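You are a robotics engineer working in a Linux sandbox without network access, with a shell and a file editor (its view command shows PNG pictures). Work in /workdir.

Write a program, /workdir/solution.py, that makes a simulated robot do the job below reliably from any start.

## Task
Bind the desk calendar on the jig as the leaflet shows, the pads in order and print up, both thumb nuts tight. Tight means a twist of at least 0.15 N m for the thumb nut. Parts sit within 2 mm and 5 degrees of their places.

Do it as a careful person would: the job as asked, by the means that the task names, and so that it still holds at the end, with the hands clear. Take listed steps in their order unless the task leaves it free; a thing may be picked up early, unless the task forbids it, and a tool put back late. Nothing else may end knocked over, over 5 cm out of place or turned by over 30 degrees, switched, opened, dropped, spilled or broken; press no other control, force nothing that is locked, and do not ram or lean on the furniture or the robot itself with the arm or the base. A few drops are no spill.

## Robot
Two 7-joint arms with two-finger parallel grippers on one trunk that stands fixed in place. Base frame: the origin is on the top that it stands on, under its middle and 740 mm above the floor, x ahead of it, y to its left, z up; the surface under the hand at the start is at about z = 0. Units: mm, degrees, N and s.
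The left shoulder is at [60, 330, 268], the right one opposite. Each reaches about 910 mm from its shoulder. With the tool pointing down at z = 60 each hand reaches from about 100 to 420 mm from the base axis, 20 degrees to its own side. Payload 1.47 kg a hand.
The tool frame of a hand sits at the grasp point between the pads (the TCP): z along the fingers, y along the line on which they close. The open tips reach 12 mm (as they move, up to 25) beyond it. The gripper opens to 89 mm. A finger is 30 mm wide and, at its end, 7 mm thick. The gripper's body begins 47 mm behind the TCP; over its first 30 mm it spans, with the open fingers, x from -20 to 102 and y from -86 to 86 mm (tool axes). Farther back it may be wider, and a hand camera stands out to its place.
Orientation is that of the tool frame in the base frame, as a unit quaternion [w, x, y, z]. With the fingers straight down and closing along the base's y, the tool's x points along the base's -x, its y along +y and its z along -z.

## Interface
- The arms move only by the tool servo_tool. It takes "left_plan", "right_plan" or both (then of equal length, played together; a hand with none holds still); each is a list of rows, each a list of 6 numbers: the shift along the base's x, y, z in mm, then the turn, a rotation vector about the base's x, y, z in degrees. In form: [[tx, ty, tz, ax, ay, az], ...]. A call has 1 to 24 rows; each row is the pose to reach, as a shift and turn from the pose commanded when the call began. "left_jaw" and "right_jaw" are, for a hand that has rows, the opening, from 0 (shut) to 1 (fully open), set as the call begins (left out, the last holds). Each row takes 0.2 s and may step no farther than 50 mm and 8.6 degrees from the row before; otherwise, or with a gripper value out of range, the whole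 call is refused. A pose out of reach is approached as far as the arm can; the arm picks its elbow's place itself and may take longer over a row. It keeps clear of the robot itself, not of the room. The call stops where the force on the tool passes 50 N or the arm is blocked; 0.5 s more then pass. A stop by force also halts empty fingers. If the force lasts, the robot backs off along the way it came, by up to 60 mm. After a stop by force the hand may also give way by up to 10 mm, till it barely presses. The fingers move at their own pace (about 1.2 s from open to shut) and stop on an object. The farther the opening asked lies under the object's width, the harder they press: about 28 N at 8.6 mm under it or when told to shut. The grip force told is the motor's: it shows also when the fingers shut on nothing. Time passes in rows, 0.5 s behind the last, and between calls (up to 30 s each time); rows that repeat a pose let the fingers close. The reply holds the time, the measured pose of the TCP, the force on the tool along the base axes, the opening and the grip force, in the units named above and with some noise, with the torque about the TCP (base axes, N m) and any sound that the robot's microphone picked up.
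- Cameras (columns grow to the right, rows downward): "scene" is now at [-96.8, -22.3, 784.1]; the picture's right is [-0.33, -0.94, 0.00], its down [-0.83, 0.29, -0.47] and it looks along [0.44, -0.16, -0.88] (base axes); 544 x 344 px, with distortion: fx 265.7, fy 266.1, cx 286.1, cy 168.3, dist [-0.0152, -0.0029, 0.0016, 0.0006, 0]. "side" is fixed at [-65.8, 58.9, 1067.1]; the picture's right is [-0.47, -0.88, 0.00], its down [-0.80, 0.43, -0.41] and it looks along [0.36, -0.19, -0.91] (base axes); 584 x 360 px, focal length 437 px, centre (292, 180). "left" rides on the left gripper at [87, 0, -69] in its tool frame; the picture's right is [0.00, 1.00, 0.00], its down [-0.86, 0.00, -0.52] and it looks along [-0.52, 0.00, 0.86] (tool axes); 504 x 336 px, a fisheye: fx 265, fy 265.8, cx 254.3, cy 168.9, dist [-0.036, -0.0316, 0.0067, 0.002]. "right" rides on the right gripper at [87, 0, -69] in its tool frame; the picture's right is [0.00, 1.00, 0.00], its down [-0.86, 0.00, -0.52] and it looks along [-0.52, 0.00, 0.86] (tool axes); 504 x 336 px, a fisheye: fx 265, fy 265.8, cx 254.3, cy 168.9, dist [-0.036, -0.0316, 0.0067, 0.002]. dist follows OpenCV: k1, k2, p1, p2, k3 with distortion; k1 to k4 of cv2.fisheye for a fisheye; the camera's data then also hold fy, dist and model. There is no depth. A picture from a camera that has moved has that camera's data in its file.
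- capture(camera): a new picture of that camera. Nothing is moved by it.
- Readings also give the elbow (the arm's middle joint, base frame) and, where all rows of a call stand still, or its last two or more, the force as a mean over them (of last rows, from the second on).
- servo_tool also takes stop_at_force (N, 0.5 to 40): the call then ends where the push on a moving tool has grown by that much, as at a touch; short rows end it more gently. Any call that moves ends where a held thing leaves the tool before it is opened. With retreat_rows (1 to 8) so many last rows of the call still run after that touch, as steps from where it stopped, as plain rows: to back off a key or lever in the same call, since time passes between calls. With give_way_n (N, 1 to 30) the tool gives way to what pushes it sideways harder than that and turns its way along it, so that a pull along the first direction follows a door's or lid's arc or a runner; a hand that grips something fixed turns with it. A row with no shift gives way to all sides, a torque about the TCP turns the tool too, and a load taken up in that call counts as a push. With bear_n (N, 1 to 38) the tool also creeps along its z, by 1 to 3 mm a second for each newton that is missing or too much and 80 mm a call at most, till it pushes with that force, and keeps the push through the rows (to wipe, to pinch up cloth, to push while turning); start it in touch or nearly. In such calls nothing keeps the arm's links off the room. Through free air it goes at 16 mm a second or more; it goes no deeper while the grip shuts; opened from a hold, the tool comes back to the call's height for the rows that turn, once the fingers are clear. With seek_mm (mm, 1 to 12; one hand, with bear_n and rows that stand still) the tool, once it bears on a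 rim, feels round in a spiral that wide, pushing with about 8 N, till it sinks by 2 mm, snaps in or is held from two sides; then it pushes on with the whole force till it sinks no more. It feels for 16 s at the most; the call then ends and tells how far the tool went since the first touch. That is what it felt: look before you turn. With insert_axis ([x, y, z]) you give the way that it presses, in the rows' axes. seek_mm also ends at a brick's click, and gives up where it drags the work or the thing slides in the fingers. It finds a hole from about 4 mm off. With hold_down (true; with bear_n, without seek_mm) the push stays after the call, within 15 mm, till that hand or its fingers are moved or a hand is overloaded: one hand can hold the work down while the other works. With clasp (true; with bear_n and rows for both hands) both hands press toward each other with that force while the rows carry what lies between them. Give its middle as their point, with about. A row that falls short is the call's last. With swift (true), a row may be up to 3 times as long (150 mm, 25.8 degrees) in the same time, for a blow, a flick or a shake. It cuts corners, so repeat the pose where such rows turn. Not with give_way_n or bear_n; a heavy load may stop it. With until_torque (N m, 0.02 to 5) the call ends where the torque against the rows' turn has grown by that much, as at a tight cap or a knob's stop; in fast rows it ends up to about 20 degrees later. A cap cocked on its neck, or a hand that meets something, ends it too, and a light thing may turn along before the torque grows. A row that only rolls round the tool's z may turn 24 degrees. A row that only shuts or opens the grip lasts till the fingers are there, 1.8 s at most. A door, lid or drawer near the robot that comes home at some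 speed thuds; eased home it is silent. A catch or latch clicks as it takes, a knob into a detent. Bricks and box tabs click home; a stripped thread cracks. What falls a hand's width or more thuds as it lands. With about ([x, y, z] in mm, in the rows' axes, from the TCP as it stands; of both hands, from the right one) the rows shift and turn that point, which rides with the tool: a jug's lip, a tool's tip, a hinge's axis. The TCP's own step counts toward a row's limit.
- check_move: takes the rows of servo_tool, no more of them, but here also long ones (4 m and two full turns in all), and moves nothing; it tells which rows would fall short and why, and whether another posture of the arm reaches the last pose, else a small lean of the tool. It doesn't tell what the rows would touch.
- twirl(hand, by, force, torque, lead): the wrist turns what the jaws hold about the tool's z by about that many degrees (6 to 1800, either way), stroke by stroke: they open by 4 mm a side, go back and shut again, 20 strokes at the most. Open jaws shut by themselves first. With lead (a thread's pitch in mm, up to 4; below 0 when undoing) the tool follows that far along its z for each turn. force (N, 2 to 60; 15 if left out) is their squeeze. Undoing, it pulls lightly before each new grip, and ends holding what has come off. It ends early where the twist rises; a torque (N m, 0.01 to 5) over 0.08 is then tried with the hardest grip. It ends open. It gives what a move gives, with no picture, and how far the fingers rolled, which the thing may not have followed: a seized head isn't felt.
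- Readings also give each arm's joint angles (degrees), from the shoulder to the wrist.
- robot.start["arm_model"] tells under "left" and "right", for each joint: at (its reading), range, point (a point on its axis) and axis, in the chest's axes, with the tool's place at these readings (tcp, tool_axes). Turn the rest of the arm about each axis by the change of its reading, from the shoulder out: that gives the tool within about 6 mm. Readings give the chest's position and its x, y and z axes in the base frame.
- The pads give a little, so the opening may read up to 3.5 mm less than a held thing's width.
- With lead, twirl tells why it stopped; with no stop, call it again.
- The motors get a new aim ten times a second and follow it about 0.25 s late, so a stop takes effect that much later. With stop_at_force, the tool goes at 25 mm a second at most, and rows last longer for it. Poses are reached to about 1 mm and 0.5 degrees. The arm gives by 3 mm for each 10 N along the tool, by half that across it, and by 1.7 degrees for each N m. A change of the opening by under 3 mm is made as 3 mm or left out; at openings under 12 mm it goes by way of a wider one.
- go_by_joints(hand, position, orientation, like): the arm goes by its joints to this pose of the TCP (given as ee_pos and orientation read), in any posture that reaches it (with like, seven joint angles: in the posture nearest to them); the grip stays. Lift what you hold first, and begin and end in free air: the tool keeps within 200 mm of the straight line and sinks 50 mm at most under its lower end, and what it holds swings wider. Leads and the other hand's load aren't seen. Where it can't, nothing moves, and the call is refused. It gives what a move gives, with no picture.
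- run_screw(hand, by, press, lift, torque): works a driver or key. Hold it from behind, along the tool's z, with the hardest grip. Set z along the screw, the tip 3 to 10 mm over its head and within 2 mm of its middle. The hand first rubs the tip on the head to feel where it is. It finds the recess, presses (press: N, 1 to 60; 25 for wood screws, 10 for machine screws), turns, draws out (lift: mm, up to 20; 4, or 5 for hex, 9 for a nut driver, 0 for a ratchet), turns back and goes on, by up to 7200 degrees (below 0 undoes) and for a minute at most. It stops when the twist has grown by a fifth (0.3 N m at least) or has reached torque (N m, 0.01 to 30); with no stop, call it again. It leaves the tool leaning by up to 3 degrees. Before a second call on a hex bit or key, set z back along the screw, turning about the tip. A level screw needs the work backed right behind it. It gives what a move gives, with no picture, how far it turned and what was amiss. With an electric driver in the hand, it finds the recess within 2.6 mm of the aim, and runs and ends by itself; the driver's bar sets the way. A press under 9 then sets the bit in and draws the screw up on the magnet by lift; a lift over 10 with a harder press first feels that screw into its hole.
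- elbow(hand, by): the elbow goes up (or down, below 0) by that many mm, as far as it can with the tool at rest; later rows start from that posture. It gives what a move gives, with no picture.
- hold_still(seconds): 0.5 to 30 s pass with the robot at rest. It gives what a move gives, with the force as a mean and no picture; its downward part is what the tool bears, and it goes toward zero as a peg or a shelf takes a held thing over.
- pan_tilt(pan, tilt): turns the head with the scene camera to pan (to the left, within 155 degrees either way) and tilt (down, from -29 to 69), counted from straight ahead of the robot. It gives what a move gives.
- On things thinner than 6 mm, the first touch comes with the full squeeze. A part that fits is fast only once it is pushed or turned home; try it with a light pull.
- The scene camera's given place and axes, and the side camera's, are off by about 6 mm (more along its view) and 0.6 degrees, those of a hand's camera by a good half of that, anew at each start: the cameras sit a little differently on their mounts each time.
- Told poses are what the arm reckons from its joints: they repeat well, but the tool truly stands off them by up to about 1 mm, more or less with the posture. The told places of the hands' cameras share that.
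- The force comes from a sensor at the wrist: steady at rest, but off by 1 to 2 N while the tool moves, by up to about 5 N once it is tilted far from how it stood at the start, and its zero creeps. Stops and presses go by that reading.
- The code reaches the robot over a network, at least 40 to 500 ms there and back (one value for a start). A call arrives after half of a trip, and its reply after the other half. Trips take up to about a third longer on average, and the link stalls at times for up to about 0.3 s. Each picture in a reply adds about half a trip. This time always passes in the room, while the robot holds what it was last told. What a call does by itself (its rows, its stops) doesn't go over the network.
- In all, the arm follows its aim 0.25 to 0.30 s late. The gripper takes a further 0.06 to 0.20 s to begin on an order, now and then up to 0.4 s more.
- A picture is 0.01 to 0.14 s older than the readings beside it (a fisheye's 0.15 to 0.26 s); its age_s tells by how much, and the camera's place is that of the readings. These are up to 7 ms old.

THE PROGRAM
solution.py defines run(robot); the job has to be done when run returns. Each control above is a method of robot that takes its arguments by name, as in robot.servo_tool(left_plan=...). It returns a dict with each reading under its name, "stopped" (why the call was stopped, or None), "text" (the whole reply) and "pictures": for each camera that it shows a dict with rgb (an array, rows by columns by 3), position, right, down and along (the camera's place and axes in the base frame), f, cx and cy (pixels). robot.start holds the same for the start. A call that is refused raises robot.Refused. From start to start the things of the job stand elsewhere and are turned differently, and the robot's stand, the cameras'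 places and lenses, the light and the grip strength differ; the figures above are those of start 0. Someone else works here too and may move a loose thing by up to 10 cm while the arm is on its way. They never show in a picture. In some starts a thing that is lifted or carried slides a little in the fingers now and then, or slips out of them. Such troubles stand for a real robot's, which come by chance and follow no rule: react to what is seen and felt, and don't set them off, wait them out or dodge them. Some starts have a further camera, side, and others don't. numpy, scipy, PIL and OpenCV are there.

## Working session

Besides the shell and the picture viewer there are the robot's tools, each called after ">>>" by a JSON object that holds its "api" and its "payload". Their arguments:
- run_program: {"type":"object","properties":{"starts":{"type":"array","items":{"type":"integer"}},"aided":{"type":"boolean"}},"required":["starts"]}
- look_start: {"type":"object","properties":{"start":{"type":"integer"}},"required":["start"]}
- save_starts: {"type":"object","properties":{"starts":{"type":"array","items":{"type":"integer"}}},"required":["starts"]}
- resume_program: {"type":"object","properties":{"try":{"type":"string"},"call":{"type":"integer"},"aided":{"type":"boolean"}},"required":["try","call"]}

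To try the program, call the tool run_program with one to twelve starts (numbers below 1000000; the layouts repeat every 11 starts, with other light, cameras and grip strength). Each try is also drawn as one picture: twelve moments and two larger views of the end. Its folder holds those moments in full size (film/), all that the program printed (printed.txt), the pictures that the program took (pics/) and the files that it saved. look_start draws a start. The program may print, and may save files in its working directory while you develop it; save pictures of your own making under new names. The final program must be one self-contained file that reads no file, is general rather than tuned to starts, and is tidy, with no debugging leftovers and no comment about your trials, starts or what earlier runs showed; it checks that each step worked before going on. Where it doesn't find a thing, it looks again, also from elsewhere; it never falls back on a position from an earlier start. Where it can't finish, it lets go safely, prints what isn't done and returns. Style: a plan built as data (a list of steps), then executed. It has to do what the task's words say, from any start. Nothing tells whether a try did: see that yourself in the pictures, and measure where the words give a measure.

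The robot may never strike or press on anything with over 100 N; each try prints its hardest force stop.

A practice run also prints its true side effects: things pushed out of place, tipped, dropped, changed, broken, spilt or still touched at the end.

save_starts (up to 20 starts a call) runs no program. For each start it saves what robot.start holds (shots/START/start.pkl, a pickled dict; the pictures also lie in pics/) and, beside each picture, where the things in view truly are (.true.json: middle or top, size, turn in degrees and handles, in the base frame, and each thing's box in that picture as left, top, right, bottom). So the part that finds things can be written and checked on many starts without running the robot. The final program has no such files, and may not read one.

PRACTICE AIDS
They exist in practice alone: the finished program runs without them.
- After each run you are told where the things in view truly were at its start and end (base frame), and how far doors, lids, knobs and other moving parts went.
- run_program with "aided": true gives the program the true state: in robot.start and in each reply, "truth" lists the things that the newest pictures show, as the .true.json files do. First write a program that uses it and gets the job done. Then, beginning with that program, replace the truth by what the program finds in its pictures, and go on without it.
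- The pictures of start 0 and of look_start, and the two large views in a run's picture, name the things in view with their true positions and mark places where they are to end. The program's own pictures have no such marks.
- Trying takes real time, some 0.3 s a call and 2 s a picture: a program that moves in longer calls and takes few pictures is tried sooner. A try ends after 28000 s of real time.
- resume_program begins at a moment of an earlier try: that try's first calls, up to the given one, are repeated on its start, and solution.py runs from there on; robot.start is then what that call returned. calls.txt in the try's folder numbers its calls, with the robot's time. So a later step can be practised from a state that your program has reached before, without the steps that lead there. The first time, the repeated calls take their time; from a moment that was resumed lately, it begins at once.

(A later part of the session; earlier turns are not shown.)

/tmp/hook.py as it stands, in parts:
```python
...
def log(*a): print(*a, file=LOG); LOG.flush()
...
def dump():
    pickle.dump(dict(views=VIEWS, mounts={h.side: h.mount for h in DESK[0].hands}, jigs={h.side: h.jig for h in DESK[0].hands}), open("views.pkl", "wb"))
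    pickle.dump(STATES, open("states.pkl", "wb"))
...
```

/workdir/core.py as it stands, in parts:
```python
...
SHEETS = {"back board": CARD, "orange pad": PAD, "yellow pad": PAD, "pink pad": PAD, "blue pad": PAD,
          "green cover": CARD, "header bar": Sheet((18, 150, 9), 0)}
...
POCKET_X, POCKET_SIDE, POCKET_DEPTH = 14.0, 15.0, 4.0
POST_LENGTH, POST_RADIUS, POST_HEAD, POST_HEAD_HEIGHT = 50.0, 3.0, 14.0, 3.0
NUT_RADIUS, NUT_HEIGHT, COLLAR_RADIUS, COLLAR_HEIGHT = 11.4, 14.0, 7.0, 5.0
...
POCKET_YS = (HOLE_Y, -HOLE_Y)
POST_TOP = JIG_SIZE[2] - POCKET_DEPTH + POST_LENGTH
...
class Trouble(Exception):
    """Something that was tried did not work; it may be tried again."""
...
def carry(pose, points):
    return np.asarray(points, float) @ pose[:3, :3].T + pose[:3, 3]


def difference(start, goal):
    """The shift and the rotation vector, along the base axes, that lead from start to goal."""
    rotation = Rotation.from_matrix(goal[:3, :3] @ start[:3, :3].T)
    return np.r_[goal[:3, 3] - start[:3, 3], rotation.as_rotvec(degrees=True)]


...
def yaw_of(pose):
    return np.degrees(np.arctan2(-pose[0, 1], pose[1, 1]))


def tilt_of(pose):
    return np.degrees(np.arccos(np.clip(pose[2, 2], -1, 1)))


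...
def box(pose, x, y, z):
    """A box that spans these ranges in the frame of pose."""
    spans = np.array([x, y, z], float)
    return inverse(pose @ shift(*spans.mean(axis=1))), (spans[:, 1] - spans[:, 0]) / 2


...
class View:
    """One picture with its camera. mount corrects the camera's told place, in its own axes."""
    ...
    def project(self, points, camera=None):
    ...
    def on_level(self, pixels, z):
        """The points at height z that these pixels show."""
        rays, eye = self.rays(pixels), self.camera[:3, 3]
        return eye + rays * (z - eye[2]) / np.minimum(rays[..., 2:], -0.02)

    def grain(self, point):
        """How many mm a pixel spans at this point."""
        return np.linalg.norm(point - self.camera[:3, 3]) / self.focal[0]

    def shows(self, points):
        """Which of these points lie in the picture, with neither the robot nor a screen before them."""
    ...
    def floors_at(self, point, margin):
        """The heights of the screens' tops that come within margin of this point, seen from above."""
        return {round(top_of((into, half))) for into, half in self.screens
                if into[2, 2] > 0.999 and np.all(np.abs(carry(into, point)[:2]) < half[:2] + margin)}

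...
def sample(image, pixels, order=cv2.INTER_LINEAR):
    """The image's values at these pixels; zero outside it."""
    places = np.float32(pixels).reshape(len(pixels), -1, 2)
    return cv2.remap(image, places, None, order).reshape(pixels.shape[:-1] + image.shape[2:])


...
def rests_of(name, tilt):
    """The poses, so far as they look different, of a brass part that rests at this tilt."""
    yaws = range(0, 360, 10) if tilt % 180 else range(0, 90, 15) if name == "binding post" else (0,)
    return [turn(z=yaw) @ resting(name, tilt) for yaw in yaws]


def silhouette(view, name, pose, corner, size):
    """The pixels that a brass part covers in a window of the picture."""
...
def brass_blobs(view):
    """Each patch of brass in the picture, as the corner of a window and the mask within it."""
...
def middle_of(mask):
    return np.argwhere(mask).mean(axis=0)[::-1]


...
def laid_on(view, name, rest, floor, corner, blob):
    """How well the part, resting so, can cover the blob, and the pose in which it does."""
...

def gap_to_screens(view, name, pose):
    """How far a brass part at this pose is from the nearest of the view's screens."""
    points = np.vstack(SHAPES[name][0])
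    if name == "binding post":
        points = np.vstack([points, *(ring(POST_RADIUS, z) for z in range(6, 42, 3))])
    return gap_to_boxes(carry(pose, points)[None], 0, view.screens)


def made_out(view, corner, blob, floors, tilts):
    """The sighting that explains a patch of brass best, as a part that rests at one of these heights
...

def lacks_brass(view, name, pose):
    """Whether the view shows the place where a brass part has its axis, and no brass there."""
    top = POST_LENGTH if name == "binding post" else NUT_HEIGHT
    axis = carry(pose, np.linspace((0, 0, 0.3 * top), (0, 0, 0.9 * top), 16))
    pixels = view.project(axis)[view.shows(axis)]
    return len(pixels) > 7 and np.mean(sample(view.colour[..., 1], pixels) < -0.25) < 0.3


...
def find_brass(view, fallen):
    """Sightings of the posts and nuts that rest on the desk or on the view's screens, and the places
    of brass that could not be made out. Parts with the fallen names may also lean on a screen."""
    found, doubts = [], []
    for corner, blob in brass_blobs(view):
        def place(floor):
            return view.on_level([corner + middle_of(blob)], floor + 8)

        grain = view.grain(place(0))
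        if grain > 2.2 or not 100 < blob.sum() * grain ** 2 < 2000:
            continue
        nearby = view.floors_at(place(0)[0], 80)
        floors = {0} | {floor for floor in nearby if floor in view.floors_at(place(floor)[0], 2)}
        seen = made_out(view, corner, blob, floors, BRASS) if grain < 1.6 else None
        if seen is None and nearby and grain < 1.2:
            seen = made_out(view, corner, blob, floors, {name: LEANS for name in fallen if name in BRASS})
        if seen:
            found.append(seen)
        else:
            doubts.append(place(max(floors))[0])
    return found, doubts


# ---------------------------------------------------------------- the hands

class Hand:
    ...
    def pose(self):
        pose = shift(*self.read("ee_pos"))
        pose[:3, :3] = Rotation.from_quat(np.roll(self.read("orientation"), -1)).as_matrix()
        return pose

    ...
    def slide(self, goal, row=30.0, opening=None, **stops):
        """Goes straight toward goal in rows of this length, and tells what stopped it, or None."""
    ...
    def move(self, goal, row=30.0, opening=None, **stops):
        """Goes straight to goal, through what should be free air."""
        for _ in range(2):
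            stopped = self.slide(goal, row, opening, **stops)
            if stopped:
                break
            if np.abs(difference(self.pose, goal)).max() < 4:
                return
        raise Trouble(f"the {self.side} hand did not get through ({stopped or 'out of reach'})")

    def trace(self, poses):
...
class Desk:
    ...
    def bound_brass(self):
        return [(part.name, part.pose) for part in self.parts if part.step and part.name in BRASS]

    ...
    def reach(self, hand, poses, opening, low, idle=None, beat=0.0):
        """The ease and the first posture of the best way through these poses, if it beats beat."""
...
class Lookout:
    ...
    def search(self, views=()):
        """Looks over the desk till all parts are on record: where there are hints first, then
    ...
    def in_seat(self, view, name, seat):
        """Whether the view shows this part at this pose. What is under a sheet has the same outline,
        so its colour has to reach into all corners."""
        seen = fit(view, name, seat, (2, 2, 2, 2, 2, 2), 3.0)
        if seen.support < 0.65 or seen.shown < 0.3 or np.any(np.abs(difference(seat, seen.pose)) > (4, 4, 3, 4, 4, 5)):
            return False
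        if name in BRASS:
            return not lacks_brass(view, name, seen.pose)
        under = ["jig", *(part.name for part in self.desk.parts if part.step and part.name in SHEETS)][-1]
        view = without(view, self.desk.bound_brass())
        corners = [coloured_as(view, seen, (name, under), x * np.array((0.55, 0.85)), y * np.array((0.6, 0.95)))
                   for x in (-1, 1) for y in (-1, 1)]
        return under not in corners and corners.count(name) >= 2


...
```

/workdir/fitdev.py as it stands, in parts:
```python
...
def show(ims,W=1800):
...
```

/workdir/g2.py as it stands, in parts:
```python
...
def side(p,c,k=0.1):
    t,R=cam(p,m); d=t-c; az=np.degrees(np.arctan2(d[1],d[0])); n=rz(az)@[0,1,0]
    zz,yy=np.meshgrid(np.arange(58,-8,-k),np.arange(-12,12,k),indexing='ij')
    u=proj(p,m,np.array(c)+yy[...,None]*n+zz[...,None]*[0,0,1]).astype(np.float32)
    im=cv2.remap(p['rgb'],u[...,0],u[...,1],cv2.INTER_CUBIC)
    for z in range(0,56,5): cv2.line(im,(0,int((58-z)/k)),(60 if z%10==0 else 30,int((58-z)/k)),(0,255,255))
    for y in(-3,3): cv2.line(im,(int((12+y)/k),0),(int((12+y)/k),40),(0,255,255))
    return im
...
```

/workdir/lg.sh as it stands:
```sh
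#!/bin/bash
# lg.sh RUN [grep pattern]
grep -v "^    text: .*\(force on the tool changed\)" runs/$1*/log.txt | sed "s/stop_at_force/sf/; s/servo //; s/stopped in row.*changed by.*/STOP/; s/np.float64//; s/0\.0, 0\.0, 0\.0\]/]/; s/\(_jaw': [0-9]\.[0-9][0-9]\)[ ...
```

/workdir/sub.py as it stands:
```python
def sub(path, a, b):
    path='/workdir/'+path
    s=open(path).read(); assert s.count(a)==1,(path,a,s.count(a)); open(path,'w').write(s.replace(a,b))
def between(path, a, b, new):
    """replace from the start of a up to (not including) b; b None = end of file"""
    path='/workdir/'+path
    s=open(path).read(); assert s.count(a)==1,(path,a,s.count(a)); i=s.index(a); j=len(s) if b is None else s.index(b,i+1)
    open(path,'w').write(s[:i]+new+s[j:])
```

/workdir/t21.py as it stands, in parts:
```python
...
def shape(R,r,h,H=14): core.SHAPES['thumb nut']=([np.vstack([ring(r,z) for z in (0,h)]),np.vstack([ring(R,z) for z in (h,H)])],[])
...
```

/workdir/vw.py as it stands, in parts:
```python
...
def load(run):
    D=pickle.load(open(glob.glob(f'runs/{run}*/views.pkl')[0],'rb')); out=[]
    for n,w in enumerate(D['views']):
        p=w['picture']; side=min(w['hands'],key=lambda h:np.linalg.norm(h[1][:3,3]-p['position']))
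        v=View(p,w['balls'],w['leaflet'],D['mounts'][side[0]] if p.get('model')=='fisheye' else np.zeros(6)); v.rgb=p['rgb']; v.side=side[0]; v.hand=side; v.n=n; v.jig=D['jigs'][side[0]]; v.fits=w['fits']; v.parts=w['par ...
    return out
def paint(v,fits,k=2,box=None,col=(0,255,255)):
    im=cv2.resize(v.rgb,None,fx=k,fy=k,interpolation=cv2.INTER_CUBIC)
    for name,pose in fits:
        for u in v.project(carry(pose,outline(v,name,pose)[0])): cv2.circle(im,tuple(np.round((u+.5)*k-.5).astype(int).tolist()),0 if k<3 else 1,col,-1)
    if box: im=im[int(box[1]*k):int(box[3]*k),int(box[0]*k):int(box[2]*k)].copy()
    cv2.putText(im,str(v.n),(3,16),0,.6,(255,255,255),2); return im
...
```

View /tmp/m.png

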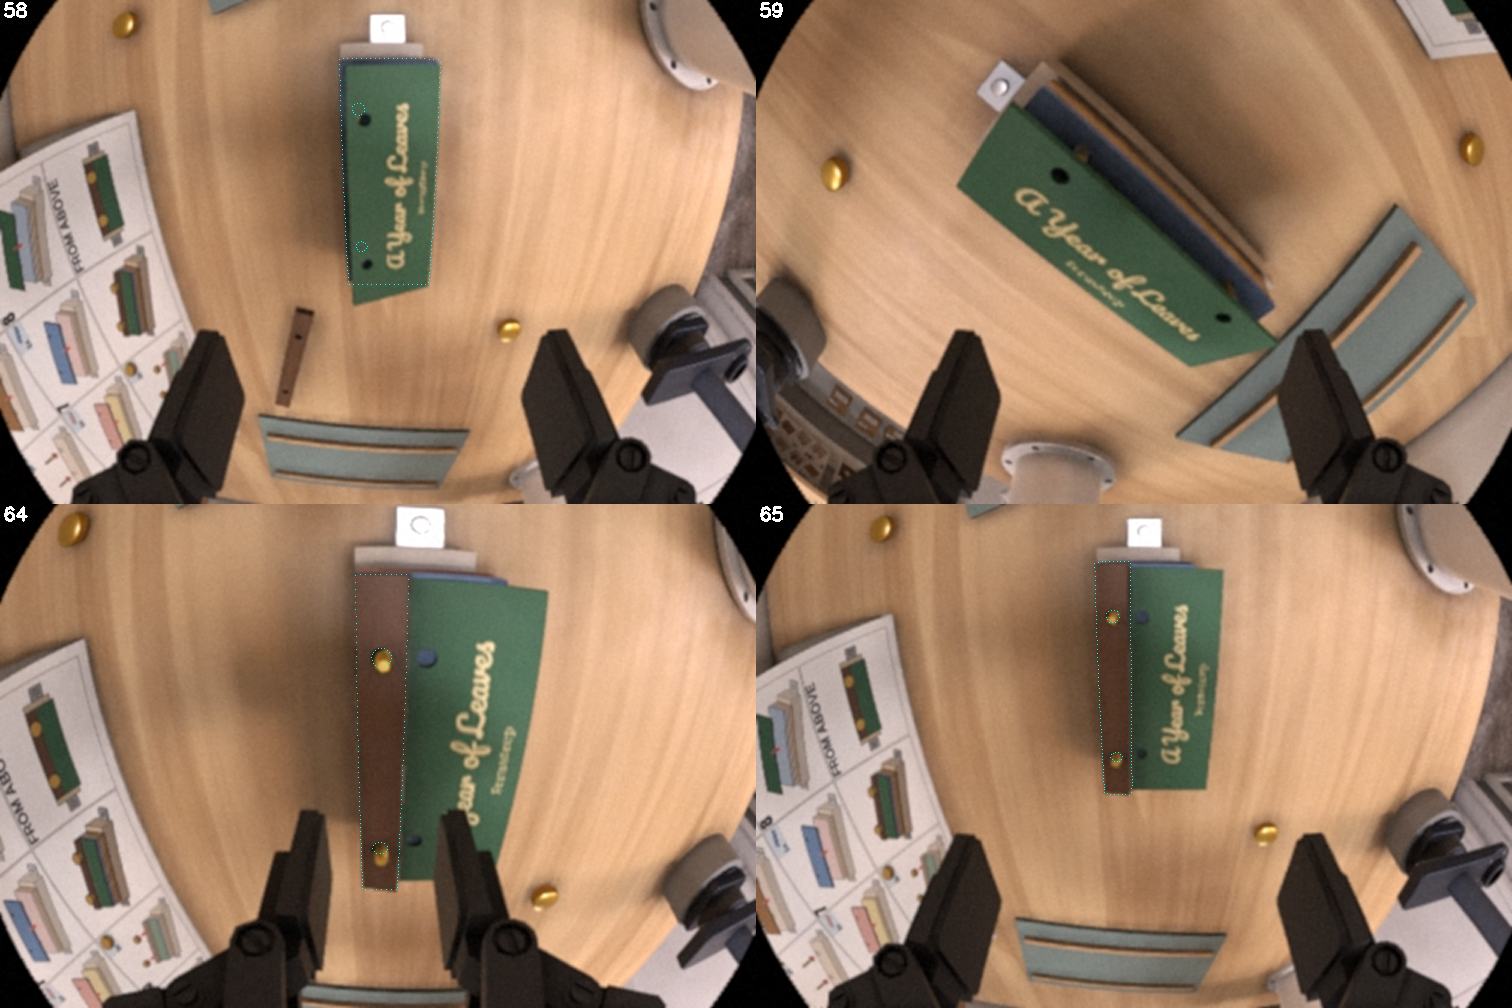

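```bash
cd /workdir && ./lg.sh 039_start137 "." 150 | grep -n -B6 -A16 "back board slipped" | head -40; ./lg.sh 039_start146 "." 150 | grep -n -B6 -A16 "post slipped" | head -40;  ./lg.sh 039_start146 "." 150 | tail -12
```

```text
178-125 255s r (6, [0.0, 0.0, 25.0, ])  -> (354.3 -452.1 61.7 | -0.4 -0.1 91.8) F [-0.5, -0.2, 0.3] M [0.05, -0.07, 0.01] o 56.0 
179-126 capture {'camera': 'right'} view 33
180-    fit inspect back board (354.4 -452.2 42.2 | 0.0 -0.2 1.8) d [ 0.32  0.41 -0.05  0.05 -0.18 -0.01] shown 0.82 sup 0.99 open 0.95 miss 0.20
181-127 257s r (2, [0.0, 0.0, -6.7, ])  -> (354.5 -452.2 54.4 | -0.4 -0.1 91.8) F [-0.5, -0.2, 0.2] M [0.03, -0.07, 0.02] o 56.0 
182-128 260s r (15, [-71.8, 277.6, 60.6, -0.0, 0.2, -1.8])  -> (294.5 -188.5 115.0 | -0.2 0.2 90.3) F [-0.5, 0.3, 0.3] M [-0.04, -0.08, 0.02] o 42.4 stopp
183-    text: right joints allow a turn about the tool's z of: [100.0, -340.0] | stopped in row 13 (right hand): the held thing left the tool; the command
184:!!! TROUBLE the back board slipped out of the fingers
185-129 262s r (5, [0.0, 0.0, 35.0, ])  -> (294.4 -188.2 149.9 | -0.2 0.1 90.4) F [-0.6, -0.2, 0.3] M [0.03, -0.1, 0.01] o 46.8 
186-===== 5 ('advance', 'back board', None) call 129 cpu 110 wall 795
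187-130 264s go_by r   -> (287.1 -174.9 220.0 | 0.1 -0.1 90.1) F [-0.8, 0.3, 0.5] M [-0.03, -0.12, 0.01] o 46.8 
188-131 hold_still {'seconds': 0.5} view 34
189-132 268s r (7, [0.0, 0.0, 0.0, ]) {'right_jaw': 1.0} -> (287.1 -174.8 219.9 | 0.1 -0.1 90.1) F [-0.7, 0.2, 0.6] M [-0.02, -0.1, 0.01] o 88.8 
190-133 capture {'camera': 'right'} view 34
191-134 273s go_by r   -> (286.8 -174.4 139.9 | 0.0 -0.3 -135.0) F [-0.8, 0.1, 0.5] M [-0.01, -0.12, 0.02] o 88.8 
192-135 hold_still {'seconds': 0.5} view 35
193-136 capture {'camera': 'right'} view 35
194-    fit in_seat back board (285.4 -173.2 26.2 | -0.1 -0.4 0.1) d [ 2.62  1.48 -3.76 -0.15 -0.37  0.06] shown 1.00 sup 0.53 open 0.50 miss 0.83
195-    fit in_seat back board (284.6 -174.3 29.1 | -0.1 0.1 0.1) d [ 1.86  0.45 -0.91 -0.1   0.13  0.06] shown 1.00 sup 0.42 open 0.37 miss 0.92
196-137 304s r (2, [0.0, 0.0, 10.0, ])  -> (286.4 -174.7 150.2 | -0.0 0.0 -135.1) F [-0.5, 0.2, 0.3] M [-0.03, -0.09, 0.01] o 88.8 
197-138 307s go_by r   -> (252.2 -146.1 170.6 | 0.1 -0.1 -45.1) F [-0.3, 0.2, 0.2] M [-0.02, -0.06, 0.01] o 88.8 
198-139 hold_still {'seconds': 0.5} view 36
199-140 capture {'camera': 'right'} view 36
200-141 326s go_by r   -> (394.9 -189.3 190.5 | -0.0 0.3 179.8) F [-0.5, 0.2, 0.5] M [-0.04, -0.08, 0.01] o 88.8 
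96-    seen binding post (351.8 -218.7 -0.2 | 0.0 0.0 53.5) grain 0.71 sup 1.00
97-64 138s l (2, [-0.2, -0.2, -9.6, -0.1, -0.1, 0.7])  -> (316.2 -197.6 80.3 | 0.1 -0.1 67.7) F [-0.4, -0.2, 0.4] M [0.02, -0.06, 0.0] o 21.1 
98-65 140s l (8, [-0.3, -0.1, -25.6, -0.1, -0.1, 0.2]) {'sf': 6.0} -> (315.4 -197.7 54.3 | 0.1 -0.1 67.7) F [-0.3, -0.2, 0.3] M [0.02, -0.05, 0.0] o 21.1
99-66 143s l (5, [0.0, 0.0, 0.0, ]) {'left_jaw': 0.0} -> (315.4 -197.7 54.3 | 0.0 0.0 68.2) F [-0.3, -0.1, 0.2] M [0.01, -0.05, 0.01] o 6.1 
100-67 145s l (6, [0.0, 0.0, 25.0, ])  -> (316.2 -197.4 80.4 | 0.0 0.0 68.2) F [-0.2, 0.1, 0.2] M [-0.02, -0.04, 0.0] o 0.0 stopped in row 6 (left hand): 
101-    text: left joints allow a turn about the tool's z of: [160.0, -250.0] | stopped in row 6 (left hand): the held thing left the tool; the commanded 
102:!!! TROUBLE the binding post slipped out of the fingers
103-68 147s l (9, [0.0, 0.0, 69.6, ])  -> (315.6 -197.3 150.3 | 0.0 0.0 68.2) F [-0.3, -0.1, 0.2] M [-0.01, -0.04, 0.0] o 0.0 
104-===== 1 ('advance', 'binding post', 0) call 68 cpu 73 wall 545
105-69 149s go_by l   -> (236.0 -125.2 220.2 | -0.1 -0.1 45.2) F [-0.2, -0.1, 0.5] M [0.0, -0.04, 0.01] o 0.0 
106-70 hold_still {'seconds': 0.5} view 20
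107-71 154s l (11, [0.0, 0.0, 0.0, ]) {'left_jaw': 1.0} -> (236.1 -125.1 219.7 | -0.0 -0.1 45.2) F [0.1, -0.5, 0.3] M [0.07, 0.01, 0.0] o 88.7 
108-72 capture {'camera': 'left'} view 20
109-73 159s go_by l   -> (236.0 -124.8 139.5 | 0.1 0.0 179.9) F [0.0, -0.1, 0.5] M [0.01, -0.01, 0.0] o 88.7 
110-74 hold_still {'seconds': 0.5} view 21
111-75 capture {'camera': 'left'} view 21
112-76 167s l (2, [0.0, 0.0, 10.4, ])  -> (235.9 -125.1 150.6 | 0.1 0.0 179.8) F [-0.1, -0.6, 0.4] M [0.07, -0.02, 0.0] o 88.7 
113-77 169s go_by l   -> (315.4 -202.3 219.6 | 0.1 -0.2 135.0) F [-0.4, -0.1, 0.3] M [0.0, -0.05, 0.02] o 88.7 
114-78 hold_still {'seconds': 0.5} view 22
115-79 capture {'camera': 'left'} view 22
116-80 176s go_by l   -> (314.9 -272.0 139.8 | 0.2 -0.3 89.8) F [-0.5, -0.2, 0.4] M [0.03, -0.07, 0.01] o 88.7 
117-81 hold_still {'seconds': 0.5} view 23
118-82 capture {'camera': 'left'} view 23
3430 4801s l (2, [0.0, 0.0, 7.2, ])  -> (214.6 -157.8 142.8 | 0.4 0.3 44.8) F [-1.0, 0.3, 0.7] M [-0.09, -0.21, 0.0] o 88.7 
!!! TROUBLE the left hand did not get through (out of reach)
3431 4802s l (2, [0.0, 0.0, 7.2, ])  -> (214.6 -157.8 142.8 | 0.4 0.3 44.8) F [-1.1, 0.2, 0.6] M [-0.08, -0.21, -0.01] o 88.7 
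3432 4803s l (2, [0.0, 0.0, 7.2, ])  -> (214.6 -157.8 142.8 | 0.4 0.3 44.8) F [-1.0, 0.4, 0.7] M [-0.11, -0.2, 0.0] o 88.7 
!!! TROUBLE the left hand did not get through (out of reach)
3433 4804s l (2, [0.0, 0.0, 7.2, ])  -> (214.6 -157.8 142.8 | 0.4 0.3 44.8) F [-1.0, 0.2, 1.0] M [-0.07, -0.2, 0.0] o 88.7 
3434 4805s l (2, [0.0, 0.0, 7.2, ])  -> (214.6 -157.8 142.8 | 0.4 0.3 44.8) F [-1.0, 0.2, 0.7] M [-0.06, -0.21, -0.01] o 88.7 
!!! TROUBLE the left hand did not get through (out of reach)
3435 4806s l (2, [0.0, 0.0, 7.2, ])  -> (214.6 -157.8 142.8 | 0.4 0.3 44.8) F [-0.9, 0.5, 0.7] M [-0.1, -0.2, 0.0] o 88.7 
3436 4807s l (2, [0.0, 0.0, 7.2, ])  -> (214.6 -157.8 142.8 | 0.4 0.3 44.8) F [-1.1, 0.4, 0.5] M [-0.1, -0.22, -0.01] o 88.7 
!!! TROUBLE the left hand did not get through (out of reach)
!!! TROUBLE a step failed 14 times
```

```bash
cd /workdir && python3 - <<'P'
import pickle,glob
# small copies of the big view files for quick work
for r,n in (('039_start137',110),('039_start146',110)):
    D=pickle.load(open(f'runs/{r}/views.pkl','rb')); D['views']=D['views'][:n]
    import os; os.rename(f'runs/{r}/views.pkl',f'runs/{r}/views_all.pkl'); pickle.dump(D,open(f'runs/{r}/views.pkl','wb'))
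P
python3 - <<'P'
import sys; sys.path.insert(0,'/workdir')
import os; os.chdir('/workdir')
from vw import *
V=load('039_start137'); W=load('039_start146')
ims=[paint(V[n],[],1) for n in (34,35,36,37,38,39)]
def crop(v,p,r=45,k=5.6):
    u=v.project(np.array([p]))[0]; x=int(np.clip(u[0],r,504-r)); y=int(np.clip(u[1],30,336-30)); return paint(v,[],k,(x-r,y-30,x+r,y+30))
ims+=[crop(W[n],(332,-210,5)) for n in (22,23,24)]
show(ims,1560)
P
./lg.sh 039_start146 "." 200 | grep -n -B8 -A3 "out of reach" | head -40;  ./lg.sh 039_start135 "." 200 | grep -B6 -A3 "out of reach" | head -20
```

```text
1045-990 hold_still {'seconds': 0.5} view 253
1046-991 capture {'camera': 'left'} view 253
1047-992 2298s l (2, [0.0, 0.0, 10.2, ])  -> (241.0 218.5 150.5 | -0.0 -0.1 45.2) F [-0.7, -0.1, 0.4] M [-0.02, -0.13, 0.02] o 88.7 
1048-993 go_by_joints REFUSED it found no way there; nothing moved left [72.95, 14.52, 0.0, 113.81, 0.0, 51.66, -62.05] [array([  15.6,  -55. ,   17. ,  170.1,   15.3,   64.5, -116.1]), array([-29.1, -27.6
1049-!!! TROUBLE the robot refused go_by_joints: it found no way there; nothing moved
1050-994 2301s go_by l   -> (255.2 -49.6 188.0 | 0.4 3.3 43.5) F [-0.8, -0.1, 0.5] M [-0.02, -0.17, 0.02] o 88.7 
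1051-995 2303s l (6, [-43.5, -114.9, -48.0, 2.0, -2.7, 1.5])  -> (214.6 -157.0 142.8 | 0.3 0.2 44.8) F [-0.9, -0.1, 0.4] M [-0.02, -0.16, 0.02] o 88.7 
1052-996 2305s l (2, [-2.9, -7.5, -2.8, -0.1, -0.4, 0.2])  -> (214.6 -157.8 142.8 | 0.4 0.3 44.8) F [-0.8, -0.1, 0.4] M [-0.03, -0.16, 0.02] o 88.7 
1053:!!! TROUBLE the left hand did not get through (out of reach)
1054-997 2306s l (2, [0.0, 0.0, 7.2, ])  -> (214.6 -157.8 142.8 | 0.4 0.3 44.8) F [-0.7, 0.1, 0.4] M [-0.05, -0.14, 0.02] o 88.7 
1055-998 2307s l (2, [0.0, 0.0, 7.2, ])  -> (214.6 -157.8 142.8 | 0.4 0.3 44.8) F [-0.8, 0.0, 0.4] M [-0.03, -0.16, 0.02] o 88.7 
1056:!!! TROUBLE the left hand did not get through (out of reach)
1057-999 2308s l (2, [0.0, 0.0, 7.2, ])  -> (214.6 -157.8 142.8 | 0.4 0.3 44.8) F [-0.6, -0.1, 0.3] M [-0.02, -0.11, 0.02] o 88.7 
1058-1000 2309s l (2, [0.0, 0.0, 7.2, ])  -> (214.6 -157.8 142.8 | 0.4 0.3 44.8) F [-0.8, -0.1, 0.4] M [-0.02, -0.15, 0.02] o 88.7 
1059:!!! TROUBLE the left hand did not get through (out of reach)
1060-1001 2310s l (2, [0.0, 0.0, 7.2, ])  -> (214.6 -157.8 142.8 | 0.4 0.3 44.8) F [-0.9, 0.2, 0.6] M [-0.05, -0.16, 0.02] o 88.7 
1061-1002 2311s l (2, [0.0, 0.0, 7.2, ])  -> (214.6 -157.8 142.8 | 0.4 0.3 44.8) F [-0.6, 0.1, 0.5] M [-0.05, -0.11, 0.01] o 88.7 
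1062:!!! TROUBLE the left hand did not get through (out of reach)
1063-1003 2312s l (2, [0.0, 0.0, 7.2, ])  -> (214.6 -157.8 142.8 | 0.4 0.3 44.8) F [-0.7, 0.2, 0.4] M [-0.06, -0.13, 0.02] o 88.7 
1064-1004 2313s l (2, [0.0, 0.0, 7.2, ])  -> (214.6 -157.8 142.8 | 0.4 0.3 44.8) F [-0.7, 0.0, 0.4] M [-0.03, -0.13, 0.01] o 88.7 
1065:!!! TROUBLE the left hand did not get through (out of reach)
1066-1005 2314s l (2, [0.0, 0.0, 7.2, ])  -> (214.6 -157.8 142.8 | 0.4 0.3 44.8) F [-0.7, 0.1, 0.3] M [-0.05, -0.13, 0.01] o 88.7 
1067-1006 2314s l (2, [0.0, 0.0, 7.2, ])  -> (214.6 -157.8 142.8 | 0.4 0.3 44.8) F [-0.6, 0.1, 0.5] M [-0.05, -0.11, 0.03] o 88.7 
1068:!!! TROUBLE the left hand did not get through (out of reach)
1069-1007 2316s l (2, [0.0, 0.0, 7.2, ])  -> (214.6 -157.8 142.8 | 0.4 0.3 44.8) F [-0.8, 0.2, 0.4] M [-0.07, -0.14, 0.02] o 88.7 
1070-1008 2317s l (2, [0.0, 0.0, 7.2, ])  -> (214.6 -157.8 142.8 | 0.4 0.3 44.8) F [-0.8, 0.0, 0.3] M [-0.03, -0.15, 0.02] o 88.7 
1071:!!! TROUBLE the left hand did not get through (out of reach)
1072-1009 2318s l (2, [0.0, 0.0, 7.2, ])  -> (214.6 -157.8 142.8 | 0.4 0.3 44.8) F [-0.6, 0.1, 0.4] M [-0.04, -0.11, 0.01] o 88.7 
1073-1010 2319s l (2, [0.0, 0.0, 7.2, ])  -> (214.6 -157.8 142.8 | 0.4 0.3 44.8) F [-0.7, 0.0, 0.5] M [-0.04, -0.13, 0.02] o 88.7 
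1074:!!! TROUBLE the left hand did not get through (out of reach)
1075-1011 2320s l (2, [0.0, 0.0, 7.2, ])  -> (214.6 -157.8 142.8 | 0.4 0.3 44.8) F [-0.8, -0.1, 0.5] M [-0.02, -0.15, 0.02] o 88.7 
1076-1012 2321s l (2, [0.0, 0.0, 7.2, ])  -> (214.6 -157.8 142.8 | 0.4 0.3 44.8) F [-0.7, 0.0, 0.5] M [-0.04, -0.14, 0.02] o 88.7 
1077:!!! TROUBLE the left hand did not get through (out of reach)
1078-1013 2322s l (2, [0.0, 0.0, 7.2, ])  -> (214.6 -157.8 142.8 | 0.4 0.3 44.8) F [-0.8, -0.1, 0.8] M [-0.02, -0.15, 0.01] o 88.7 
1079-1014 2323s l (2, [0.0, 0.0, 7.2, ])  -> (214.6 -157.8 142.8 | 0.4 0.3 44.8) F [-0.6, 0.0, 0.6] M [-0.04, -0.12, 0.02] o 88.7 
1080:!!! TROUBLE the left hand did not get through (out of reach)
1081-1015 2324s l (2, [0.0, 0.0, 7.2, ])  -> (214.6 -157.8 142.8 | 0.4 0.3 44.8) F [-0.7, 0.1, 0.5] M [-0.05, -0.14, 0.02] o 88.7 
1082-1016 2325s l (2, [0.0, 0.0, 7.2, ])  -> (214.6 -157.8 142.8 | 0.4 0.3 44.8) F [-0.7, 0.1, 0.7] M [-0.04, -0.14, 0.03] o 88.7 
1083:!!! TROUBLE the left hand did not get through (out of reach)
1084-1017 2326s l (2, [0.0, 0.0, 7.2, ])  -> (214.6 -157.8 142.8 | 0.4 0.3 44.8) F [-0.8, 0.1, 0.7] M [-0.05, -0.14, 0.02] o 88.7 
228 492s go_by r   -> (179.5 -374.0 150.4 | -0.0 40.2 -96.4) F [-0.6, 0.5, 0.0] M [-0.05, -0.07, -0.05] o 71.1 
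229 hold_still {'seconds': 0.5} view 52
230 capture {'camera': 'right'} view 52
    seen blue pad (181.4 -355.3 17.4 | 0.0 0.0 -6.1) grain 0.92 sup 1.00
231 496s r (5, [0.1, 1.2, -76.5, -0.1, -0.1, 0.4]) {'right_jaw': 0.79} -> (180.0 -373.0 104.0 | -0.2 40.1 -96.2) F [-0.4, 0.5, 0.2] M [-0.07, -0.04, -0.02] o 71.1 
232 497s r (3, [-0.5, 0.4, -30.0, -0.1, -0.1, -0.0]) {'right_jaw': 0.79} -> (180.0 -372.9 103.1 | -0.1 40.0 -96.2) F [-0.4, 0.7, 0.1] M [-0.09, -0.04, -0.02] o 71.1 
!!! TROUBLE the right hand did not get through (out of reach)
233 500s r (7, [0.0, 0.0, 46.9, ])  -> (179.5 -372.8 149.9 | -0.1 40.0 -96.2) F [-0.4, 0.4, -0.1] M [-0.03, -0.05, -0.03] o 71.1 
===== 14 ('advance', 'blue pad', None) call 233 cpu 222 wall 1268
    choose blue pad (181.4 -355.3 17.4 | 0.0 0.0 -6.1) ('right', (-0.32), '(185.6 -315.2 39.0 | -0.0 40.0 83.9)', [-10.0, -28.0, 0.0, 143.0, 0.0, 65.0, -0.0])
```

View /tmp/m.png

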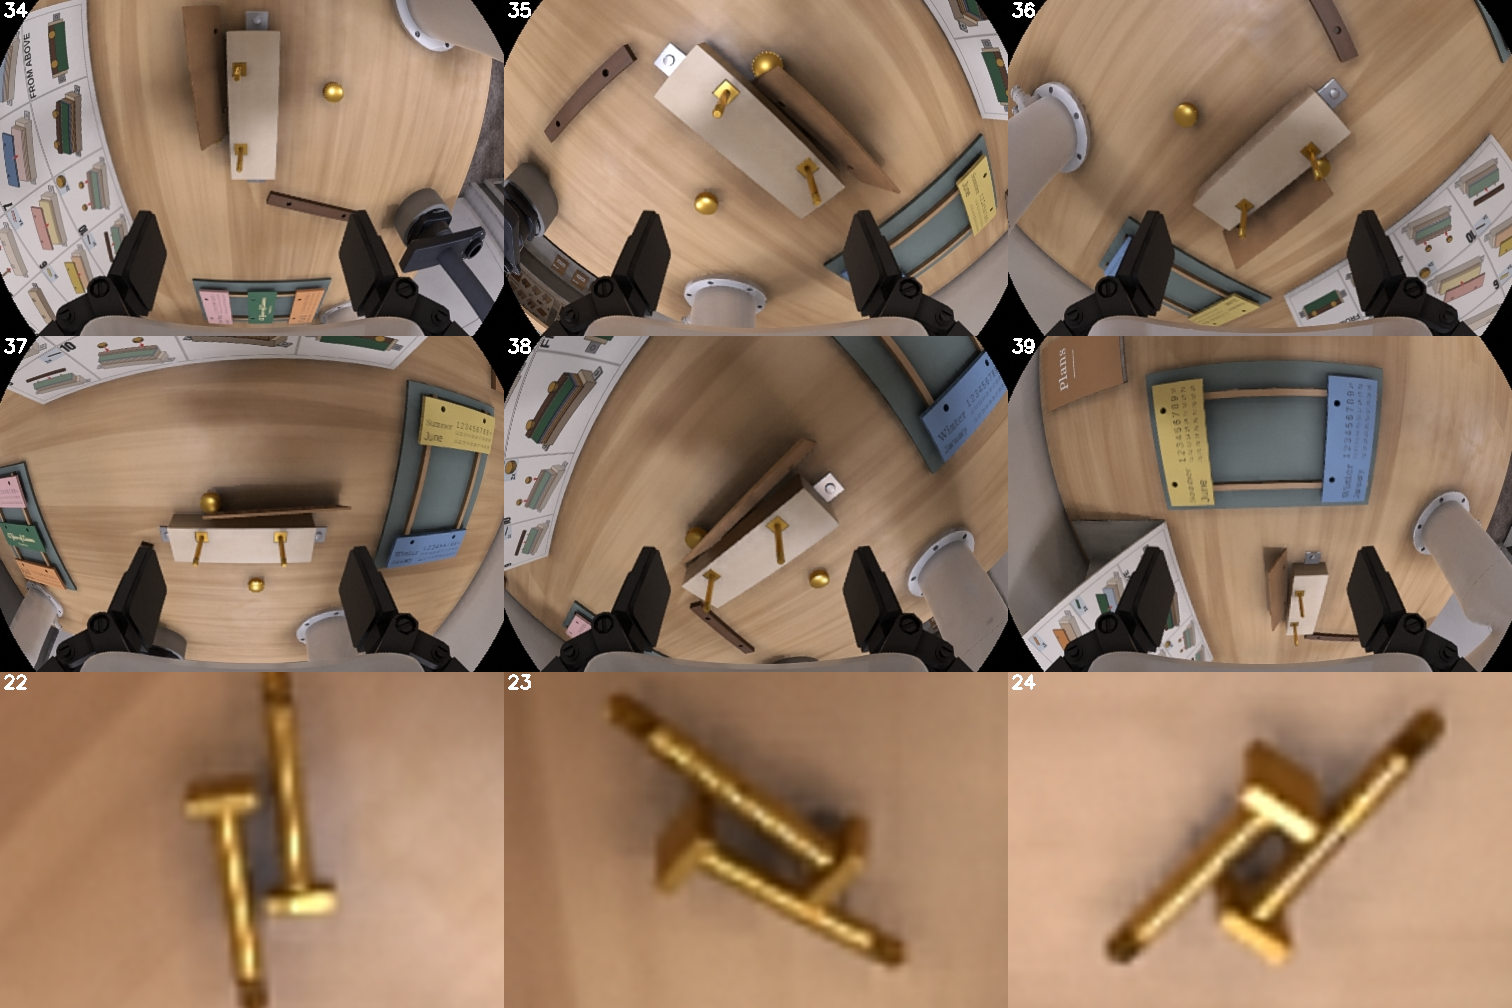

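```bash
cd /workdir && cat src/[1-9]*.py > core.py && cat t1.py | head -20 && cat > t44.py <<'P'
from vw import *
import re,os,collections
rows=collections.defaultdict(list)
for d in sorted(glob.glob('runs/039_*')+glob.glob('runs/024_*')):
    D=pickle.load(open(d+'/views.pkl','rb')); n=None; want=[]
    for l in open(d+'/log.txt'):
        m=re.search(r'capture .* view (\d+)',l)
        if m: n=int(m[1])
        m=re.search(r'fit in_seat (back board|\w+ pad|green cover|header bar) .*sup (\S+)',l)
        if m and float(m[2])>0.65: want.append((n,m[1]))
    for n,name in dict.fromkeys(want):
        if n>=len(D['views']): continue
        w=D['views'][n]; p=w['picture']; side=min(w['hands'],key=lambda h:np.linalg.norm(h[1][:3,3]-p['position']))
        v=View(p,w['balls'],w['leaflet'],D['mounts'][side[0]]); jig=D['jigs'][side[0]]
        top=30+sum(SHEETS[a].size[2] for a,_,s in w['parts'] if s and a in SHEETS)+SHEETS[name].size[2]
        r=[]
        for y in POCKET_YS:
            ax=carry(jig,np.linspace((POCKET_X,y,top+1),(POCKET_X,y,POST_TOP-1),16)); sh=v.shows(ax); px=v.project(ax)[sh]
            r.append((int(sh.sum()), round(float(np.mean(sample(v.colour[...,1],px)<-0.25)),2) if sh.any() else -1))
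        rows[name].append((d[5:],n,r))
for name,R in rows.items():
    vals=[(b,d,n,a) for d,n,r in R for a,b in r if a>7]; vals.sort()
    print(name,len(R),'hidden',sum(a<=7 for d,n,r in R for a,b in r),[ (b,d[4:],n) for b,d,n,a in vals[:6]])
P
time python3 t44.py
```

```text
from core import *
import pickle,json,core
np.set_printoptions(precision=2,suppress=True,linewidth=200)
def start_view(i,cam):
    S=pickle.load(open(f'shots/{i}/start.pkl','rb'))
    if cam not in S['pictures']: return None,S
    C=[MAST_BALLS[:9,:3]];R=[MAST_BALLS[:9,3]]
    for h in('left','right'):
        c,r=Arm(h,S).balls(S[h+'_joint angles'],89); C.append(c[0]);R.append(r)
    return View(S['pictures'][cam],(np.vstack(C),np.concatenate(R))),S
def truth(i):
    T={}
    import glob
    for f in glob.glob(f'shots/{i if i<31 else i%11}/pics/*.true.json'):
        for t in json.load(open(f))['things']: t['name']=t['name'].replace('walnut ',''); T[(t['name'],tuple(t['centre']))]=t
    return list(T.values())
def jigof(i): return level(*( (236,-123.5) if i%11==3 else (336,-173.5) if i%11>5 else (286,-173.5)),0)
if __name__=='__main__':
    st={}
    w0=core.wood_among
back board 24 hidden 0 [(0.94, 'start137', 98), (1.0, 'start116', 36), (1.0, 'start116', 36), (1.0, 'start117', 35), (1.0, 'start117', 35), (1.0, 'start118', 37)]
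orange pad 23 hidden 0 [(1.0, 'start116', 41), (1.0, 'start116', 41), (1.0, 'start117', 40), (1.0, 'start117', 40), (1.0, 'start118', 42), (1.0, 'start118', 42)]
yellow pad 22 hidden 0 [(1.0, 'start116', 46), (1.0, 'start116', 46), (1.0, 'start117', 45), (1.0, 'start117', 45), (1.0, 'start118', 47), (1.0, 'start118', 47)]
pink pad 22 hidden 0 [(0.75, 'start117', 50), (0.81, 'start116', 51), (0.81, 'start127', 50), (0.88, 'start124', 49), (0.88, 'start128', 50), (0.94, 'start125', 51)]
blue pad 22 hidden 0 [(0.81, 'start136', 57), (0.88, 'start124', 57), (0.88, 'start139', 60), (0.88, 'start143', 56), (0.94, 'start119', 55), (0.94, 'start121', 56)]
green cover 23 hidden 0 [(0.0, 'start141', 59), (0.12, 'start141', 59), (1.0, 'start116', 61), (1.0, 'start116', 61), (1.0, 'start117', 60), (1.0, 'start117', 60)]
header bar 23 hidden 0 [(0.0, 'start121', 66), (0.0, 'start143', 66), (1.0, 'start116', 66), (1.0, 'start116', 66), (1.0, 'start117', 65), (1.0, 'start117', 65)]
real	0m9.371s
user	0m4.661s
sys	0m1.133s
```

```bash
cd /workdir && python3 - <<'P'
from sub import sub
sub('src/4_find.py','''def lacks_brass(view, name, pose):
    """Whether the view shows the place where a brass part has its axis, and no brass there."""
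    top = POST_LENGTH if name == "binding post" else NUT_HEIGHT
    axis = carry(pose, np.linspace((0, 0, 0.3 * top), (0, 0, 0.9 * top), 16))
''','''def lacks_brass(view, name, pose, floor=0.0):
    """Whether the view shows the place where a brass part has its axis above floor, and no brass there."""
    top = POST_LENGTH if name == "binding post" else NUT_HEIGHT
    axis = carry(pose, np.linspace((0, 0, max(0.3 * top, floor - pose[2, 3] + 1)), (0, 0, top - 1.5), 16))
''')
sub('src/7b_look.py','''        """Whether the view shows this part at this pose. What is under a sheet has the same outline,
        so its colour has to reach into all corners."""
''','''        """Whether the view shows this part at this pose. What is under a sheet has the same outline,
        so the posts have to stand out of the sheet, and its colour has to reach into all corners."""
''')
sub('src/7b_look.py','''        under = ["jig", *(part''','''        if all(lacks_brass(view, *post, seat[2, 3] + SHEETS[name].size[2]) for post in self.desk.bound_brass()):
            return False
        under = ["jig", *(part''')
sub('src/5_hand.py','''        """Goes straight to goal, through what should be free air."""
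        for _ in range(2):
            stopped = self.slide(goal, row, opening, **stops)
            if stopped:
                break
            if np.abs(difference(self.pose, goal)).max() < 4:
                return
        raise Trouble(f"the {self.side} hand did not get through ({stopped or 'out of reach'})")
''','''        """Goes straight to goal, through what should be free air; back again if goal is out of reach."""
        start = self.pose
        for _ in range(2):
            stopped = self.slide(goal, row, opening, **stops)
            if stopped:
                raise Trouble(f"the {self.side} hand did not get through ({stopped})")
            if np.abs(difference(self.pose, goal)).max() < 4:
                return
        self.slide(start, row)
        raise Trouble(f"the {self.side} hand did not get through (out of reach)")
''')
P
cat > t45.py <<'P'
from vw import *
import core,time
W=load('039_start146')
for n in list(range(20,40)):
    v=W[n]; v.screens=[box(v.jig,(-26,26),(-85,85),(0,30))]
    t=time.time(); f,d=find_brass(v,{'binding post'})
    print(n,'g%.2f'%v.grain(np.array([332,-210,5.])),[(s.name[:1],s.pose[:2,3].round().tolist(),round(tilt_of(s.pose)),round(yaw_of(s.pose)),round(s.support,2)) for s in f if s.pose[1,3]<-160],[p[:2].round().tolist() for p in d],'%.1fs'%(time.time()-t))
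P
cat src/[1-9]*.py > core.py; python3 t45.py; cat t41.py | head -50
```

```text
20 g1.25 [] [[329.0, -209.0]] 0.6s
21 g0.85 [] [[234.0, 212.0], [331.0, -209.0], [369.0, -311.0]] 1.3s
22 g1.12 [] [[259.0, 12.0], [367.0, 45.0], [332.0, -203.0], [336.0, -222.0]] 1.9s
23 g0.98 [] [[354.0, 39.0], [280.0, 16.0], [333.0, -214.0], [376.0, -309.0], [395.0, -332.0]] 1.3s
24 g0.96 [] [[228.0, 263.0], [334.0, -211.0], [340.0, 33.0]] 1.3s
25 g1.65 [] [[385.0, -356.0], [241.0, 232.0], [207.0, 327.0]] 0.9s
26 g1.26 [] [[378.0, -319.0], [329.0, -203.0], [244.0, 244.0]] 0.6s
27 g1.43 [] [[380.0, -316.0], [328.0, -206.0], [252.0, 244.0], [221.0, 334.0]] 1.0s
28 g1.29 [] [[199.0, 337.0], [235.0, 241.0], [333.0, -206.0], [364.0, -320.0]] 1.5s
29 g2.21 [] [[329.0, -205.0], [295.0, -119.0], [167.0, -56.0], [259.0, 38.0], [247.0, 226.0]] 0.2s
30 g2.13 [] [[168.0, -56.0], [345.0, -211.0], [243.0, 223.0]] 0.1s
31 g1.26 [] [[166.0, -58.0], [334.0, -213.0], [382.0, -328.0]] 0.4s
32 g1.43 [] [[295.0, -122.0], [333.0, -215.0], [380.0, -419.0]] 0.2s
33 g1.25 [] [[292.0, -119.0]] 1.1s
34 g1.66 [] [[328.0, -204.0], [169.0, -56.0]] 0.6s
35 g2.71 [] [[167.0, -54.0], [260.0, 41.0], [248.0, 214.0]] 0.1s
36 g2.65 [] [[238.0, 215.0]] 0.1s
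37 g1.59 [] [[296.0, -123.0], [335.0, -215.0], [380.0, -318.0]] 0.3s
38 g1.64 [] [[294.0, -121.0], [166.0, -56.0], [387.0, -414.0]] 0.1s
39 g1.61 [] [] 0.0s
from t40 import *
import time
def eyes_at(run,k):
    d=desk_at(run,k,int(run.split('start')[1])); S=pickle.load(open(glob.glob(f'runs/{run}*/states.pkl')[0],'rb'))[k][1]
    d.lifted=S['lifted']; e=Lookout(d); e.leads=S['leads']; return d,e
def brief(s): return (s.name,carry(s.pose,(0,0,0)).round().tolist(),round(tilt_of(s.pose)),'sup %.2f op %.2f miss %.2f sh %.2f g %.2f'%(s.support,s.openings,s.miss,s.shown,s.grain))
def trial(run,k,views):
    d,e=eyes_at(run,k); V=load(run); print(run,d.missing(),e.lost_at_jig())
    for n in views:
        t0=time.time(); e.doubts=[]; print(n,[brief(s) for s in e.sight(V[n],d.missing())],[p.round().tolist() for p in e.doubts],'%.0fs'%(time.time()-t0))
    return d,e,V
if __name__=='__main__':
    d,e,V=trial('032_start134',5,(43,44,45,47,48))
    v=e.screened(V[44],['binding post']); s=fit(v,'binding post',level(291,-194,30,-8),(5,5,.5,0,0,15),2.0); print(brief(s))
    d,e,V=trial('032_start132',16,(65,66,67,68))
    for n in (65,66,67,68):
        v=e.screened(V[n],['green cover']); s=fit(v,'green cover',level(280,-163,69,0)@turn(y=-24)@shift(z=-1.5),(3,3,3,2,2,2),3.0); print(n,brief(s),plausible(v,s),upheld(v,s),coloured_as(v,s))
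```

```bash
cd /workdir && python3 - <<'P'
from sub import sub
sub('src/4_find.py','''def gap_to_screens(view, name, pose):''','''def pieces_of(view, corner, blob):
    """The blob cut in two, as if two parts that touch each other on the desk had made it."""
    masks = [silhouette(view, name, laid_on(view, name, rest, 0, corner, blob)[1], corner, blob.shape[::-1])
             for name in BRASS for tilt in BRASS[name] for rest in rests_of(name, tilt)]
    for _ in range(2):
        matches = []
        for mask in filter(np.any, masks):
            grown = cv2.dilate(mask, np.ones((5, 5)))
            x, y, width, height = cv2.boundingRect(grown)
            pattern = (1.5 * mask - 0.5 * grown)[y:y + height, x:x + width] / mask.sum()
            _, score, _, place = cv2.minMaxLoc(cv2.matchTemplate(np.float32(blob), np.float32(pattern), cv2.TM_CCORR))
            matches.append((score, np.roll(mask, (place[1] - y, place[0] - x), axis=(0, 1))))
        cover = cv2.dilate(max(matches, key=lambda match: match[0])[1], np.ones((3, 3)))
        if (blob & cover).any():
            yield blob & cover
        blob = blob & (1 - cover)


def gap_to_screens(view, name, pose):''')
sub('src/4_find.py','''        if grain > 2.2 or not 100 < blob.sum() * grain ** 2 < 2000:
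            continue
''','''        area = blob.sum() * grain ** 2
        if grain > 2.2 or not 100 < area < 2000:
            continue
''')
sub('src/4_find.py','''        if seen:
            found.append(seen)
        else:
            doubts.append(place(max(floors))[0])
''','''        if seen:
            found.append(seen)
            continue
        doubts.append(place(max(floors))[0])
        if floors == {0} and area > 550 and grain < 1.2:
            pieces = pieces_of(view, corner, blob)
            found += filter(None, (made_out(view, corner, piece, floors, BRASS) for piece in pieces))
''')
P
cat src/[1-9]*.py > core.py; sed -i 's/list(range(20,40))/[n for n in range(20,110) if W[n].grain(np.array([332,-210,5.]))<1.2]/' t45.py; python3 t45.py
```

```text
21 g0.85 [] [[234.0, 212.0], [331.0, -209.0], [369.0, -311.0]] 2.3s
22 g1.12 [] [[259.0, 12.0], [367.0, 45.0], [332.0, -203.0], [336.0, -222.0]] 2.2s
23 g0.98 [('b', [318.0, -207.0], 96, -39, np.float64(0.9)), ('b', [346.0, -213.0], 96, 141, np.float64(0.97))] [[354.0, 39.0], [280.0, 16.0], [333.0, -214.0], [376.0, -309.0], [395.0, -332.0]] 1.9s
24 g0.96 [] [[228.0, 263.0], [334.0, -211.0], [340.0, 33.0]] 2.1s
40 g1.08 [] [[219.0, 337.0], [247.0, 251.0]] 0.3s
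44 g0.88 [] [[324.0, -208.0]] 1.2s
45 g1.16 [] [[315.0, -203.0]] 0.8s
53 g1.08 [('b', [347.0, -213.0], 96, 142, np.float64(0.97)), ('b', [318.0, -207.0], 96, -39, np.float64(0.97))] [[330.0, -211.0], [400.0, -335.0], [382.0, -314.0], [389.0, -430.0]] 2.4s
54 g1.18 [] [[168.0, -65.0], [334.0, -211.0], [350.0, 39.0], [375.0, -435.0], [381.0, -340.0]] 1.7s
55 g0.98 [('b', [345.0, -214.0], 96, 141, np.float64(0.84)), ('b', [317.0, -208.0], 96, -39, np.float64(0.97))] [[333.0, -209.0]] 1.9s
62 g1.17 [] [[333.0, -213.0], [369.0, -432.0], [380.0, -336.0]] 1.5s
63 g1.11 [] [[299.0, -121.0], [336.0, -215.0], [372.0, -433.0], [385.0, -371.0], [384.0, -328.0]] 2.0s
74 g1.12 [('b', [318.0, -208.0], 96, -39, np.float64(0.93))] [[328.0, -211.0], [392.0, -432.0]] 1.8s
75 g0.76 [('b', [317.0, -207.0], 96, -39, np.float64(0.92)), ('b', [346.0, -214.0], 96, 141, np.float64(0.88))] [[331.0, -210.0]] 2.4s
85 g1.10 [] [[379.0, -440.0], [389.0, -345.0], [332.0, -211.0]] 2.2s
86 g1.17 [] [[329.0, -210.0], [387.0, -432.0]] 1.8s
87 g1.19 [] [[329.0, -212.0]] 1.8s
88 g0.92 [('b', [316.0, -207.0], 96, -39, np.float64(0.97)), ('b', [345.0, -214.0], 96, 141, np.float64(0.98))] [[334.0, -213.0], [386.0, -335.0], [362.0, -400.0]] 2.9s
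90 g1.19 [] [[333.0, -210.0]] 2.0s
92 g0.94 [] [[241.0, 253.0]] 0.4s
105 g1.15 [] [[327.0, -209.0]] 2.1s
```

```bash
cd /workdir && cat > t46.py <<'P'
from vw import *
W=load('039_start146'); ims=[]
for n in (21,22,24,44,54,85):
    v=W[n]; v.screens=[box(v.jig,(-26,26),(-85,85),(0,30))]; u=v.project(np.array([[332,-210,5.]]))[0]
    x,y=int(np.clip(u[0],50,454)),int(np.clip(u[1],50,286)); im=v.rgb.copy(); m=np.zeros((336+600,504+600,3),np.uint8)
    for corner,blob in brass_blobs(v):
        if np.linalg.norm(corner+middle_of(blob)-u)<35:
            H,Wd=blob.shape; s=m[corner[1]+300:corner[1]+300+H,corner[0]+300:corner[0]+300+Wd]; s[...,2]|=blob*255
            print(n,'area',round(blob.sum()*v.grain(np.array([332,-210,5.]))**2),v.floors_at(v.on_level([corner+middle_of(blob)],8)[0],2))
            for k,p in enumerate(pieces_of(v,corner,blob)): s[...,k]|=p*255
    m=m[300:636,300:804]
    ims+=[cv2.resize(np.vstack([im[y-50:y+50,x-50:x+50],m[y-50:y+50,x-50:x+50]]),None,fx=2.5,fy=2.5,interpolation=0)]
show(ims,1560)
P
python3 t46.py
```

```text
21 area 782 set()
22 area 309 set()
22 area 309 set()
24 area 728 set()
44 area 60 set()
44 area 207 set()
54 area 727 set()
85 area 786 set()
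```

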